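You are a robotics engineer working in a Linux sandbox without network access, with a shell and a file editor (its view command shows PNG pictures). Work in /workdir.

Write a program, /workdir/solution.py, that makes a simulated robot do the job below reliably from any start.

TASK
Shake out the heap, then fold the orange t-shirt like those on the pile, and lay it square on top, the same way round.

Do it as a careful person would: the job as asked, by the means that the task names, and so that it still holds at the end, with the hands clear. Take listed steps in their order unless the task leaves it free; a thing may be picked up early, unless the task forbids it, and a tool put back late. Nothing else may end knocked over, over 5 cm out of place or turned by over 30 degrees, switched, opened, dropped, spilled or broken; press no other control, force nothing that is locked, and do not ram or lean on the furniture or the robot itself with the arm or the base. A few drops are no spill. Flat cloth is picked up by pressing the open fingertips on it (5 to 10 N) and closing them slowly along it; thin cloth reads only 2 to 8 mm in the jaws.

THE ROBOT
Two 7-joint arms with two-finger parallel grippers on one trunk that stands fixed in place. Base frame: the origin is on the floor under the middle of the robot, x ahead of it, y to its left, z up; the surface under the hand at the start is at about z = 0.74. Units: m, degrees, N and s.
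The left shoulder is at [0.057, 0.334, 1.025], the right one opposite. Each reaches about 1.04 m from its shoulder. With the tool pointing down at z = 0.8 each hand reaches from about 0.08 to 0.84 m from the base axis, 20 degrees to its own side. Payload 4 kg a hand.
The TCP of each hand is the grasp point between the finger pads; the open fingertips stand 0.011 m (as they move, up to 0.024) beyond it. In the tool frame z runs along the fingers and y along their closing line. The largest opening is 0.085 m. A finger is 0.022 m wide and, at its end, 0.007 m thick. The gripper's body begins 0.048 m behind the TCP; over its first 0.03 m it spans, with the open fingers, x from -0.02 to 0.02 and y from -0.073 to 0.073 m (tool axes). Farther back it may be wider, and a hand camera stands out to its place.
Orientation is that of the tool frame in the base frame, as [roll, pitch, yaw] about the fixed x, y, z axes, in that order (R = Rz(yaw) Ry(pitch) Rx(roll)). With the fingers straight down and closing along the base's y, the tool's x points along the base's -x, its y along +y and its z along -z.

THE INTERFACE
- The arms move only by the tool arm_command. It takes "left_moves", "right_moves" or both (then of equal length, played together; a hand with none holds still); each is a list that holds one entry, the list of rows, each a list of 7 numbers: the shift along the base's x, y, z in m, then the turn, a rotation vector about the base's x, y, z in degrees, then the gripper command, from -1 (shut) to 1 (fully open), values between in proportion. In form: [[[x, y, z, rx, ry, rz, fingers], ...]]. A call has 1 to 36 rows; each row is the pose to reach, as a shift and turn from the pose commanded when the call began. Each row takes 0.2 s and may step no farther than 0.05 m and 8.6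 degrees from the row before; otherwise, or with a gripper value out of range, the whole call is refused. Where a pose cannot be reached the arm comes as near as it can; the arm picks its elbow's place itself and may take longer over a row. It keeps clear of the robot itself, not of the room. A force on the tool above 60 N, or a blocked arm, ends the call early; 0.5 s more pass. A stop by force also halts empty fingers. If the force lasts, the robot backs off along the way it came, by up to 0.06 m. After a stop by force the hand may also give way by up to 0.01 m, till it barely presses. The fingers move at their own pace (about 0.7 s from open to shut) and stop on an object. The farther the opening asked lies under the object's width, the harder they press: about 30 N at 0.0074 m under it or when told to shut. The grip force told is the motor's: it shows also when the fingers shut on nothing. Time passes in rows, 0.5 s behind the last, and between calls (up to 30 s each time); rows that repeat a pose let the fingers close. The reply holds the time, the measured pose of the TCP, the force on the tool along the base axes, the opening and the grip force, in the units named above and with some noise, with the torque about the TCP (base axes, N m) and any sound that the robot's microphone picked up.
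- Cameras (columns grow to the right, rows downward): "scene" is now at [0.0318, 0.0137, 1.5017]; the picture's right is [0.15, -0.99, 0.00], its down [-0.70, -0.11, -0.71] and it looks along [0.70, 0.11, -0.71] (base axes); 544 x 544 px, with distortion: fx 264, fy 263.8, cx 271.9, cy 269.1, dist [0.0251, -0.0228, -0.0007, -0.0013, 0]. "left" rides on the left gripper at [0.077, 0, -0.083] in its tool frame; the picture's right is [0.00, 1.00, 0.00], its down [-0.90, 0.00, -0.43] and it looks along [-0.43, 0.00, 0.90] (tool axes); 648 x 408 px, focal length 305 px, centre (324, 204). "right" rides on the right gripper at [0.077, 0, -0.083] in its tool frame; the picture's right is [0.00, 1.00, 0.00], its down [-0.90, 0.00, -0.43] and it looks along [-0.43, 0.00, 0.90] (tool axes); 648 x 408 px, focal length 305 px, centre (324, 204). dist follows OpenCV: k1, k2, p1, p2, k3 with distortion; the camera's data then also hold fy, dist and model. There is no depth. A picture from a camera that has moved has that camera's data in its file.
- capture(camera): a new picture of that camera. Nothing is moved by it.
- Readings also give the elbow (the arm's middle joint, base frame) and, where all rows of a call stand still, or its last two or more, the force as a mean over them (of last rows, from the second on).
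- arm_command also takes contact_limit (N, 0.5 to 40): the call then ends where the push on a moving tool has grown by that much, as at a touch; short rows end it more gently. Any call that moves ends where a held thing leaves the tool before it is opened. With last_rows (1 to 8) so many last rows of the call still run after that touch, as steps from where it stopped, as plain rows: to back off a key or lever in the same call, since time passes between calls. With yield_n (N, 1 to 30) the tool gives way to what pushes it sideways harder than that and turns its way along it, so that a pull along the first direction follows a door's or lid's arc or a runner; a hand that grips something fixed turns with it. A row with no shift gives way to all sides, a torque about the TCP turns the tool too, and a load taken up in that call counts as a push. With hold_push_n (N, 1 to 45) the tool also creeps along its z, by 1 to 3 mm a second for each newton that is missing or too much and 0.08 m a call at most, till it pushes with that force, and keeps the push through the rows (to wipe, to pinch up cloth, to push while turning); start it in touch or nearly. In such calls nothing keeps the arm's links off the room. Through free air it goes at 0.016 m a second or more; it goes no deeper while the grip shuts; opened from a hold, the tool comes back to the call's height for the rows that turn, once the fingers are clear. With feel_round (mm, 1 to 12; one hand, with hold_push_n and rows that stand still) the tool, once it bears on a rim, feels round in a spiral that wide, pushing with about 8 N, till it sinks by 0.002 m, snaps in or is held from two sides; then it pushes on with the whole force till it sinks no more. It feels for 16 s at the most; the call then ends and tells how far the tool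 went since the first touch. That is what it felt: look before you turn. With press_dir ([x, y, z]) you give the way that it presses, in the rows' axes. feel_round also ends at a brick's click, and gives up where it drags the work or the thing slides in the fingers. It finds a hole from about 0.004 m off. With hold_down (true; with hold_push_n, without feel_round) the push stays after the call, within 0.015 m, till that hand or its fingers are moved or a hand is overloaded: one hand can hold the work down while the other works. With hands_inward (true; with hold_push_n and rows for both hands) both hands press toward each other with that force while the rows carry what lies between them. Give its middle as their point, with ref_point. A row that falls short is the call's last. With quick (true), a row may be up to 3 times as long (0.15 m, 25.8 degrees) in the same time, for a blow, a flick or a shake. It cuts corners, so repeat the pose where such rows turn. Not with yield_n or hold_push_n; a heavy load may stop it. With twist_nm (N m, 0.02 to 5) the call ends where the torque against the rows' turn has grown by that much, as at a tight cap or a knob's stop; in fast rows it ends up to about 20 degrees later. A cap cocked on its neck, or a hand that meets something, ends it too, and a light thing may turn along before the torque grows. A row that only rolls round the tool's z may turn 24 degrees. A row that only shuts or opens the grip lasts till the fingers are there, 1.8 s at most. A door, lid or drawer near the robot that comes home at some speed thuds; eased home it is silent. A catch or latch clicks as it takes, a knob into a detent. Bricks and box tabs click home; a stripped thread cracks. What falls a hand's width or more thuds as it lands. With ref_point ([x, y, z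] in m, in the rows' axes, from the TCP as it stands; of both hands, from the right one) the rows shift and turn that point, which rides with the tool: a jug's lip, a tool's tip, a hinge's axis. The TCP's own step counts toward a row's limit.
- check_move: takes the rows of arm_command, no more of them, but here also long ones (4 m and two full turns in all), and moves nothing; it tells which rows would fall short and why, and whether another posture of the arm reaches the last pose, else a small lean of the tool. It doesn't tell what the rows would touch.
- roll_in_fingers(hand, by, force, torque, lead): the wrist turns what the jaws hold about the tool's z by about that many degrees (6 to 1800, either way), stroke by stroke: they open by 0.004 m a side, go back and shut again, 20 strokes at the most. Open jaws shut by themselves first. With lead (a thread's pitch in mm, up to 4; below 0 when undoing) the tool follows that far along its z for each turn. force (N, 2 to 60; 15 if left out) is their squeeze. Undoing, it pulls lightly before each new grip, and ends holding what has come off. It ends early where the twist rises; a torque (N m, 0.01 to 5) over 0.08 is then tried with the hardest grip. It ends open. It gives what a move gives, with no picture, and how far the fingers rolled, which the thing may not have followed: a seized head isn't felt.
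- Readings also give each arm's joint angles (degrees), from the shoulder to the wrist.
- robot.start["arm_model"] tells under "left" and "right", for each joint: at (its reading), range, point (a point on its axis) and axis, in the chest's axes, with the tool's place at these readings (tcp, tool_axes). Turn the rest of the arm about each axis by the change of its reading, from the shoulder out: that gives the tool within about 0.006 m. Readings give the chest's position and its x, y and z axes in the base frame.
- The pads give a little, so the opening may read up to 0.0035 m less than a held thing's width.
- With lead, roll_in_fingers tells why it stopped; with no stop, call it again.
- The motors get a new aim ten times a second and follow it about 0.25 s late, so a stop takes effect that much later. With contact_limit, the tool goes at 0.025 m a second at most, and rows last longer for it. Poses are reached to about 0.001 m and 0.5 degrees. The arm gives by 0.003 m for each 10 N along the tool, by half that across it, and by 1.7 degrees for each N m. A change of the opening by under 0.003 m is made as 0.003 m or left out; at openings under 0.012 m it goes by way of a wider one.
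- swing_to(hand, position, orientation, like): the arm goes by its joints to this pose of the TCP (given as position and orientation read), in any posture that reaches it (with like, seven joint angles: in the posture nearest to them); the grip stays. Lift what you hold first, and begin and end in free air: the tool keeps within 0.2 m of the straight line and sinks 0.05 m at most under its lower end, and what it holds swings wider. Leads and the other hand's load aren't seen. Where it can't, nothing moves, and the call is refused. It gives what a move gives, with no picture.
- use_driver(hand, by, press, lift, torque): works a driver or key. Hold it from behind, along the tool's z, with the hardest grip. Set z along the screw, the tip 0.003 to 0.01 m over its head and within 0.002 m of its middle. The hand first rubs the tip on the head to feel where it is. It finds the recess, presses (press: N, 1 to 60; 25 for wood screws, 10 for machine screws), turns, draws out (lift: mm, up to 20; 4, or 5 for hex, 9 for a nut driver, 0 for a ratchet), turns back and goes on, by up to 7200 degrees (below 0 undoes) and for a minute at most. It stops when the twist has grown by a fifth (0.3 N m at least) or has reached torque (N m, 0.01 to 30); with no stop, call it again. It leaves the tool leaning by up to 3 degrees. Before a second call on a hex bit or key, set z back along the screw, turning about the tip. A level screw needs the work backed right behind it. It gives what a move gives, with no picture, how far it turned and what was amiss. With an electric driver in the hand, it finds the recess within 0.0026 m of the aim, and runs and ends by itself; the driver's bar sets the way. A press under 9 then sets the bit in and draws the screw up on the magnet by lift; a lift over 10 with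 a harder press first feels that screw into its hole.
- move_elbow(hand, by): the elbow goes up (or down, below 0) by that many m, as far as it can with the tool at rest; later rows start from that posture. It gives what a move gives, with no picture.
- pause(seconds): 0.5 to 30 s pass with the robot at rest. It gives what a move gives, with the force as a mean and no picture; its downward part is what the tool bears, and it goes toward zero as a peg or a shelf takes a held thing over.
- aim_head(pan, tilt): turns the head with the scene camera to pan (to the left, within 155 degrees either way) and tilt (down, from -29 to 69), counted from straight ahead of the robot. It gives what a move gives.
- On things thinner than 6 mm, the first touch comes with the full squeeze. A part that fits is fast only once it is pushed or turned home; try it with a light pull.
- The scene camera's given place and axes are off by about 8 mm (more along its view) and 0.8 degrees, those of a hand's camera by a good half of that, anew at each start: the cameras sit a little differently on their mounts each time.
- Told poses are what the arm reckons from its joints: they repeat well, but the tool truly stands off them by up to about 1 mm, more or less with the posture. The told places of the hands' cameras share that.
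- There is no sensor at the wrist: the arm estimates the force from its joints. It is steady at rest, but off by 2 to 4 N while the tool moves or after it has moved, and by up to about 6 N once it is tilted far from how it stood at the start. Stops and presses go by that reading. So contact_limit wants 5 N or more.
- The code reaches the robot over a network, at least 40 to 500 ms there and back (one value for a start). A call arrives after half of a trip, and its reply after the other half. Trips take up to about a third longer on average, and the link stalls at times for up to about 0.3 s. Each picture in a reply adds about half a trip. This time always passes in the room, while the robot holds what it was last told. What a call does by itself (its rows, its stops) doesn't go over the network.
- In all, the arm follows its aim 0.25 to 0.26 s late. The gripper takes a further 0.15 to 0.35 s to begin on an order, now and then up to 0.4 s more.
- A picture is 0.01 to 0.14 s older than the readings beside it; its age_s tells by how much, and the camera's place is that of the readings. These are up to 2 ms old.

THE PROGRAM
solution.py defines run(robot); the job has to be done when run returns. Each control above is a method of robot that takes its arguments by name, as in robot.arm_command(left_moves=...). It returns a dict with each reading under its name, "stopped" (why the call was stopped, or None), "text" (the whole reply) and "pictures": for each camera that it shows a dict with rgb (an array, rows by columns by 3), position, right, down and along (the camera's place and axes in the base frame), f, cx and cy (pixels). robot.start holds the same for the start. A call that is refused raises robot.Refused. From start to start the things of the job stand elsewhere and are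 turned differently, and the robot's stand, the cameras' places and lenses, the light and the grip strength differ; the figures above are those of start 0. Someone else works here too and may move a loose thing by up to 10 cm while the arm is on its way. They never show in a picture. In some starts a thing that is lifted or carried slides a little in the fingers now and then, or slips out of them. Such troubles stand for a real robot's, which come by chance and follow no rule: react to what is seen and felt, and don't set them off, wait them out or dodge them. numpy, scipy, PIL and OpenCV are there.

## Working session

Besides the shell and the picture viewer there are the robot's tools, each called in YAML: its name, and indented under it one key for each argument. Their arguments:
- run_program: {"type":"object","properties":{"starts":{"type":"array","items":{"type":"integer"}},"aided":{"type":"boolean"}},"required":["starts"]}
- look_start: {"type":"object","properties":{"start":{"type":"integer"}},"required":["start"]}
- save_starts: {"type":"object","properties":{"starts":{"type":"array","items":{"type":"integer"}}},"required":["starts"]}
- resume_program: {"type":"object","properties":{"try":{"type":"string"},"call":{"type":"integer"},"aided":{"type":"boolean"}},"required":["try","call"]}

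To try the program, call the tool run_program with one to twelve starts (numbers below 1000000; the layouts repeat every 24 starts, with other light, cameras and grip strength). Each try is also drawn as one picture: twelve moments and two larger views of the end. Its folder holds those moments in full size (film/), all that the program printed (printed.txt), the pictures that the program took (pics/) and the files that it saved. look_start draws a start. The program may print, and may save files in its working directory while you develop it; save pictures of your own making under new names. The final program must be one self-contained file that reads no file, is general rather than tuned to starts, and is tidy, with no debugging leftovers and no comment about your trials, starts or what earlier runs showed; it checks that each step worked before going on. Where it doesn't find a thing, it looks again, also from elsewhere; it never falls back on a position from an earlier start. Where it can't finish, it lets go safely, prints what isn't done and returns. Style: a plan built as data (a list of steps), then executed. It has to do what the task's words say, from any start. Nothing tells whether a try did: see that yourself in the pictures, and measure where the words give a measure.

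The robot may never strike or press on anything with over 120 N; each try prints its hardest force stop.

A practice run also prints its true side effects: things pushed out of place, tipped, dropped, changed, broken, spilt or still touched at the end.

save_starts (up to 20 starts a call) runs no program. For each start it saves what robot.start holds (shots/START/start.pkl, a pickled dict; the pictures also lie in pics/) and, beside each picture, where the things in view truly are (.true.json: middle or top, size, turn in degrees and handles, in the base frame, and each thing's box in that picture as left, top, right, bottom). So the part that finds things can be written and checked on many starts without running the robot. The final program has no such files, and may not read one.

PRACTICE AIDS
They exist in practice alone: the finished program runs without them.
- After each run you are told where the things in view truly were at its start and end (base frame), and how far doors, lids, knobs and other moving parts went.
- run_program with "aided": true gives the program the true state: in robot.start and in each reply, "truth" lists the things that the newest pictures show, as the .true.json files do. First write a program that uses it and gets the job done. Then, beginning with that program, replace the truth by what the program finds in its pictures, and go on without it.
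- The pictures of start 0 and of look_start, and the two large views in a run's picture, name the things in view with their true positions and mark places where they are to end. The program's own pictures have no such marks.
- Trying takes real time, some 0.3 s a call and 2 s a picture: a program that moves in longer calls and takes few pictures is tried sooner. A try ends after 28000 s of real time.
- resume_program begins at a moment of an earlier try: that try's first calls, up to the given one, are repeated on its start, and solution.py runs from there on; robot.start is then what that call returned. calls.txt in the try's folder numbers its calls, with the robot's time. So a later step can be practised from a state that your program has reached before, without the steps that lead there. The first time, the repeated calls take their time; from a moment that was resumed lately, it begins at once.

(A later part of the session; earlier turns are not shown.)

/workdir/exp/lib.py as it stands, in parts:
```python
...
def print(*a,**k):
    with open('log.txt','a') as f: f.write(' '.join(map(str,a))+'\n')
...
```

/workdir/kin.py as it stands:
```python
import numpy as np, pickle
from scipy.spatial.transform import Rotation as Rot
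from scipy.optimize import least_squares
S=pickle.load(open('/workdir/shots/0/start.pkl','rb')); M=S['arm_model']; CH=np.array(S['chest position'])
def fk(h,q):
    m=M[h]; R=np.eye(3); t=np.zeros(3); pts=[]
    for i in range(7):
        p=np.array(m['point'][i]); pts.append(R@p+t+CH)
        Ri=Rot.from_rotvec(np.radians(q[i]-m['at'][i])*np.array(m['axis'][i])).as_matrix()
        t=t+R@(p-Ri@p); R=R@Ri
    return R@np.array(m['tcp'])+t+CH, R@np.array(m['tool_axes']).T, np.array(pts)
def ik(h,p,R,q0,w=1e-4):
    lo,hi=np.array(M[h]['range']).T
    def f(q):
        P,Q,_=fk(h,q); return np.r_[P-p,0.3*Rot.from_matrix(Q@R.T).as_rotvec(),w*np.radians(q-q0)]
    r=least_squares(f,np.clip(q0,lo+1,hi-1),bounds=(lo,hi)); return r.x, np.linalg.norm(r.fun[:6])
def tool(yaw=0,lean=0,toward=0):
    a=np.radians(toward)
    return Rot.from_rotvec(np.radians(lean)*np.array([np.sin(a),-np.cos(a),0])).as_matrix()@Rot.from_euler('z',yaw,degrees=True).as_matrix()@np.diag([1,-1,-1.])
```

View /workdir/view/a.png

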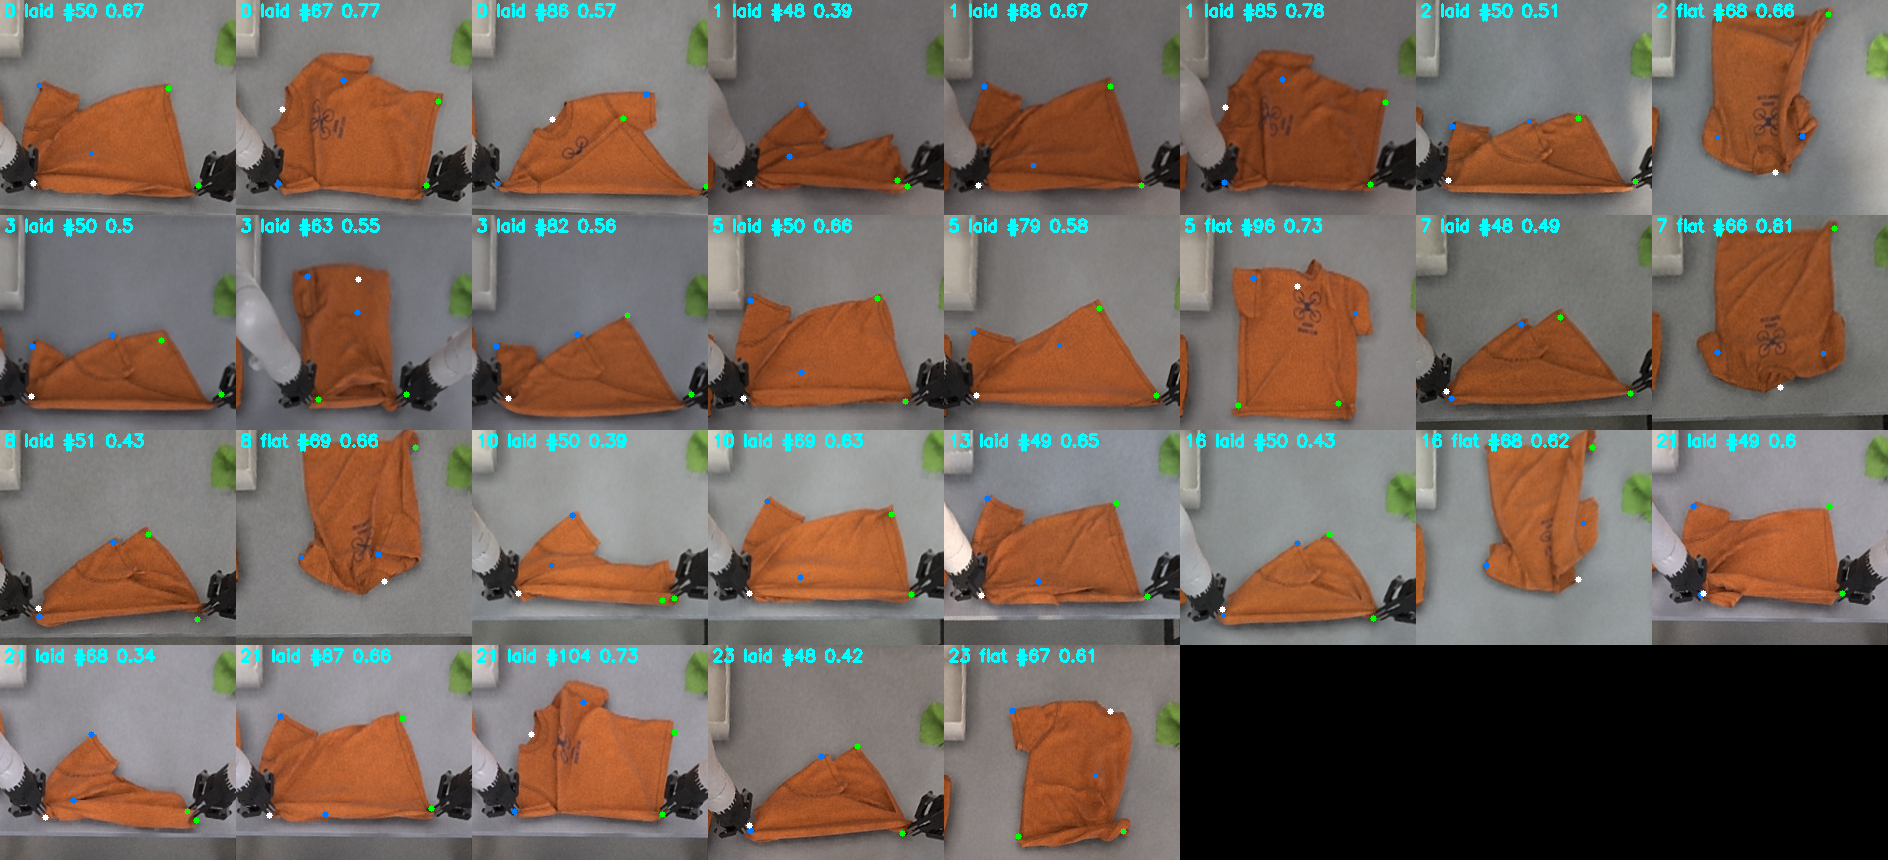

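```bash
cd /workdir; ls runs | tail -3; cat runs/013*/log.txt | cut -c1-330; python vw.py '013_*' over:r,laid4:r,laid4:p,close4:p,done:p 5 0.0016; python -c "
from kin import M
print(M['left']['range'],M['right']['range'])"
```

```text
011_start8
012_start8
013_start8
[    1s clk 182.2] == #0 fold_in_half l:[0.501, 0.452, 1.03] F[0.5, -0.4, 1.2] g0.0852 r:[0.501, -0.452, 1.03] F[-1.4, -1.6, -0.1] g0.0852 
end [ 0.436  -0.0368] 88.1954 0.2158 0.4481 {'left': array([ 0.3472, -0.25  ]), 'right': array([ 0.5101, -0.288 ])} {'left': array([0.525 , 0.1865]), 'right': array([0.3607, 0.1795])}
[   15s clk 187.5] down l:[0.348, -0.245, 0.768] F[-0.2, 1.0, 6.4] g0.0363 r:[0.511, -0.281, 0.767] F[-2.2, -2.5, 7.4] g0.0369 
[   25s clk 188.8] closed l:[0.349, -0.244, 0.77] F[0.9, 1.1, 5.6] g0.0024 r:[0.511, -0.28, 0.769] F[-0.7, -0.5, 7.4] g0.0021 
[  103s clk 201.4] #8 pic2 fold3 l:[0.5, 0.45, 1.03] F[-0.5, -2.2, 0.7] g0.0849 r:[0.499, -0.45, 1.03] F[-1.0, -2.5, 1.7] g0.0852 
    T {'corners': [[0.323, -0.051, 0.747], [0.536, -0.058, 0.756], [0.541, 0.183, 0.752], [0.336, 0.161, 0.752]], 'top_z': 0.787, 'own_corners': [[0.522, 0.173, 0.751], [0.365, 0.133, 0.758], [0.448, 0.123, 0.747], [0.466, 0.028, 0.756]], 'lies_open': 0.28, 'neck': [0.489, 0.177, 0.742]}
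[  108s clk 204.8] #10 pic3 close3 l:[0.5, 0.45, 1.03] F[0.4, -0.8, 1.2] g0.0849 r:[0.385, 0.064, 0.992] F[-1.3, -1.6, 1.4] g0.0852 
    T {'corners': [[0.323, -0.051, 0.747], [0.536, -0.058, 0.756], [0.541, 0.183, 0.752], [0.336, 0.161, 0.752]], 'top_z': 0.787, 'own_corners': [[0.522, 0.173, 0.751], [0.365, 0.133, 0.758], [0.448, 0.123, 0.747], [0.466, 0.028, 0.756]], 'lies_open': 0.28, 'neck': [0.489, 0.177, 0.742]}
[  113s clk 208.9] == #11 stack l:[0.5, 0.45, 1.03] F[0.6, -0.1, 0.5] g0.0849 r:[0.5, -0.449, 1.031] F[-2.3, -3.0, -0.3] g0.0852 
rim left -0.0109 0.0459
rim right -0.0298 0.0648
[  126s clk 213.5] down l:[0.525, 0.169, 0.769] F[0.0, -1.5, 7.9] g0.0471 r:[0.361, 0.156, 0.765] F[-2.3, -3.4, 9.5] g0.0660 
[  147s clk 215.2] closed l:[0.526, 0.169, 0.771] F[0.5, -2.0, 9.5] g0.0033 r:[0.361, 0.158, 0.772] F[0.1, -0.4, 14.7] g0.0063 
[  212s clk 219.2] #15 pic4 hang4 l:[0.462, 0.232, 1.044] F[2.4, 0.5, -0.2] g0.0027 r:[0.502, 0.072, 1.046] F[-1.5, 0.4, -1.0] g0.0039 
    T {'corners': [[0.452, 0.25, 1.011], [0.503, 0.013, 0.861], [0.538, 0.015, 0.839], [0.5, 0.235, 0.939]], 'top_z': 1.042, 'own_corners': [[0.465, 0.227, 1.027], [0.505, 0.076, 1.016], [0.482, 0.155, 0.977], [0.486, 0.163, 0.864]], 'lies_open': 0.09, 'neck': [0.467, 0.191, 1.021]}
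[  282s clk 222.2] #17 pic5 over l:[0.363, 0.422, 1.025] F[0.0, 1.7, 3.3] g0.0027 r:[0.401, 0.263, 1.025] F[-1.3, 0.5, 1.4] g0.0039 
    T {'corners': [[0.352, 0.44, 0.99], [0.404, 0.204, 0.839], [0.44, 0.207, 0.818], [0.39, 0.432, 0.919]], 'top_z': 1.022, 'own_corners': [[0.365, 0.418, 1.007], [0.405, 0.267, 0.995], [0.382, 0.345, 0.956], [0.382, 0.354, 0.838]], 'lies_open': 0.09, 'neck': [0.366, 0.382, 1.001]}
[  352s clk 225.7] #19 pic6 laid4 l:[0.558, 0.469, 0.823] F[0.7, 0.5, 3.3] g0.0027 r:[0.592, 0.304, 0.822] F[-2.5, -1.0, 4.7] g0.0045 
    T {'corners': [[0.356, 0.397, 0.779], [0.453, 0.206, 0.767], [0.609, 0.291, 0.783], [0.555, 0.488, 0.795]], 'top_z': 0.83, 'own_corners': [[0.559, 0.465, 0.805], [0.601, 0.315, 0.792], [0.547, 0.384, 0.802], [0.429, 0.357, 0.791]], 'lies_open': 0.25, 'neck': [0.569, 0.43, 0.803]}
[  400s clk 235.2] #24 pic7 close4 l:[0.459, 0.374, 0.992] F[1.0, -0.4, 1.6] g0.0852 r:[0.5, -0.45, 1.03] F[-0.7, -1.1, 1.8] g0.0852 
    T {'corners': [[0.359, 0.4, 0.779], [0.459, 0.209, 0.764], [0.633, 0.297, 0.795], [0.567, 0.487, 0.795]], 'top_z': 0.817, 'own_corners': [[0.573, 0.468, 0.797], [0.607, 0.318, 0.785], [0.55, 0.386, 0.8], [0.429, 0.357, 0.79]], 'lies_open': 0.27, 'neck': [0.572, 0.433, 0.801]}
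[  403s clk 236.8] #26 pic8 done l:[0.5, 0.45, 1.03] F[-0.2, 0.9, 0.8] g0.0852 r:[0.5, -0.45, 1.03] F[-0.8, -1.7, 2.4] g0.0852 
    T {'corners': [[0.359, 0.4, 0.779], [0.459, 0.209, 0.764], [0.633, 0.297, 0.795], [0.567, 0.487, 0.795]], 'top_z': 0.817, 'own_corners': [[0.573, 0.468, 0.797], [0.607, 0.318, 0.785], [0.55, 0.386, 0.8], [0.429, 0.357, 0.79]], 'lies_open': 0.27, 'neck': [0.572, 0.433, 0.801]}
[  403s clk 236.8] end #26 l:[0.5, 0.45, 1.03] F[-0.2, 0.9, 0.8] g0.0852 r:[0.5, -0.45, 1.03] F[-0.8, -1.7, 2.4] g0.0852 
[[-175.0, 175.0], [-126.0, 126.0], [-175.0, 175.0], [2.0, 145.0], [-175.0, 175.0], [-117.0, 117.0], [-175.0, 175.0]] [[-175.0, 175.0], [-126.0, 126.0], [-175.0, 175.0], [2.0, 145.0], [-175.0, 175.0], [-117.0, 117.0], [-175.0, 175.0]]
```

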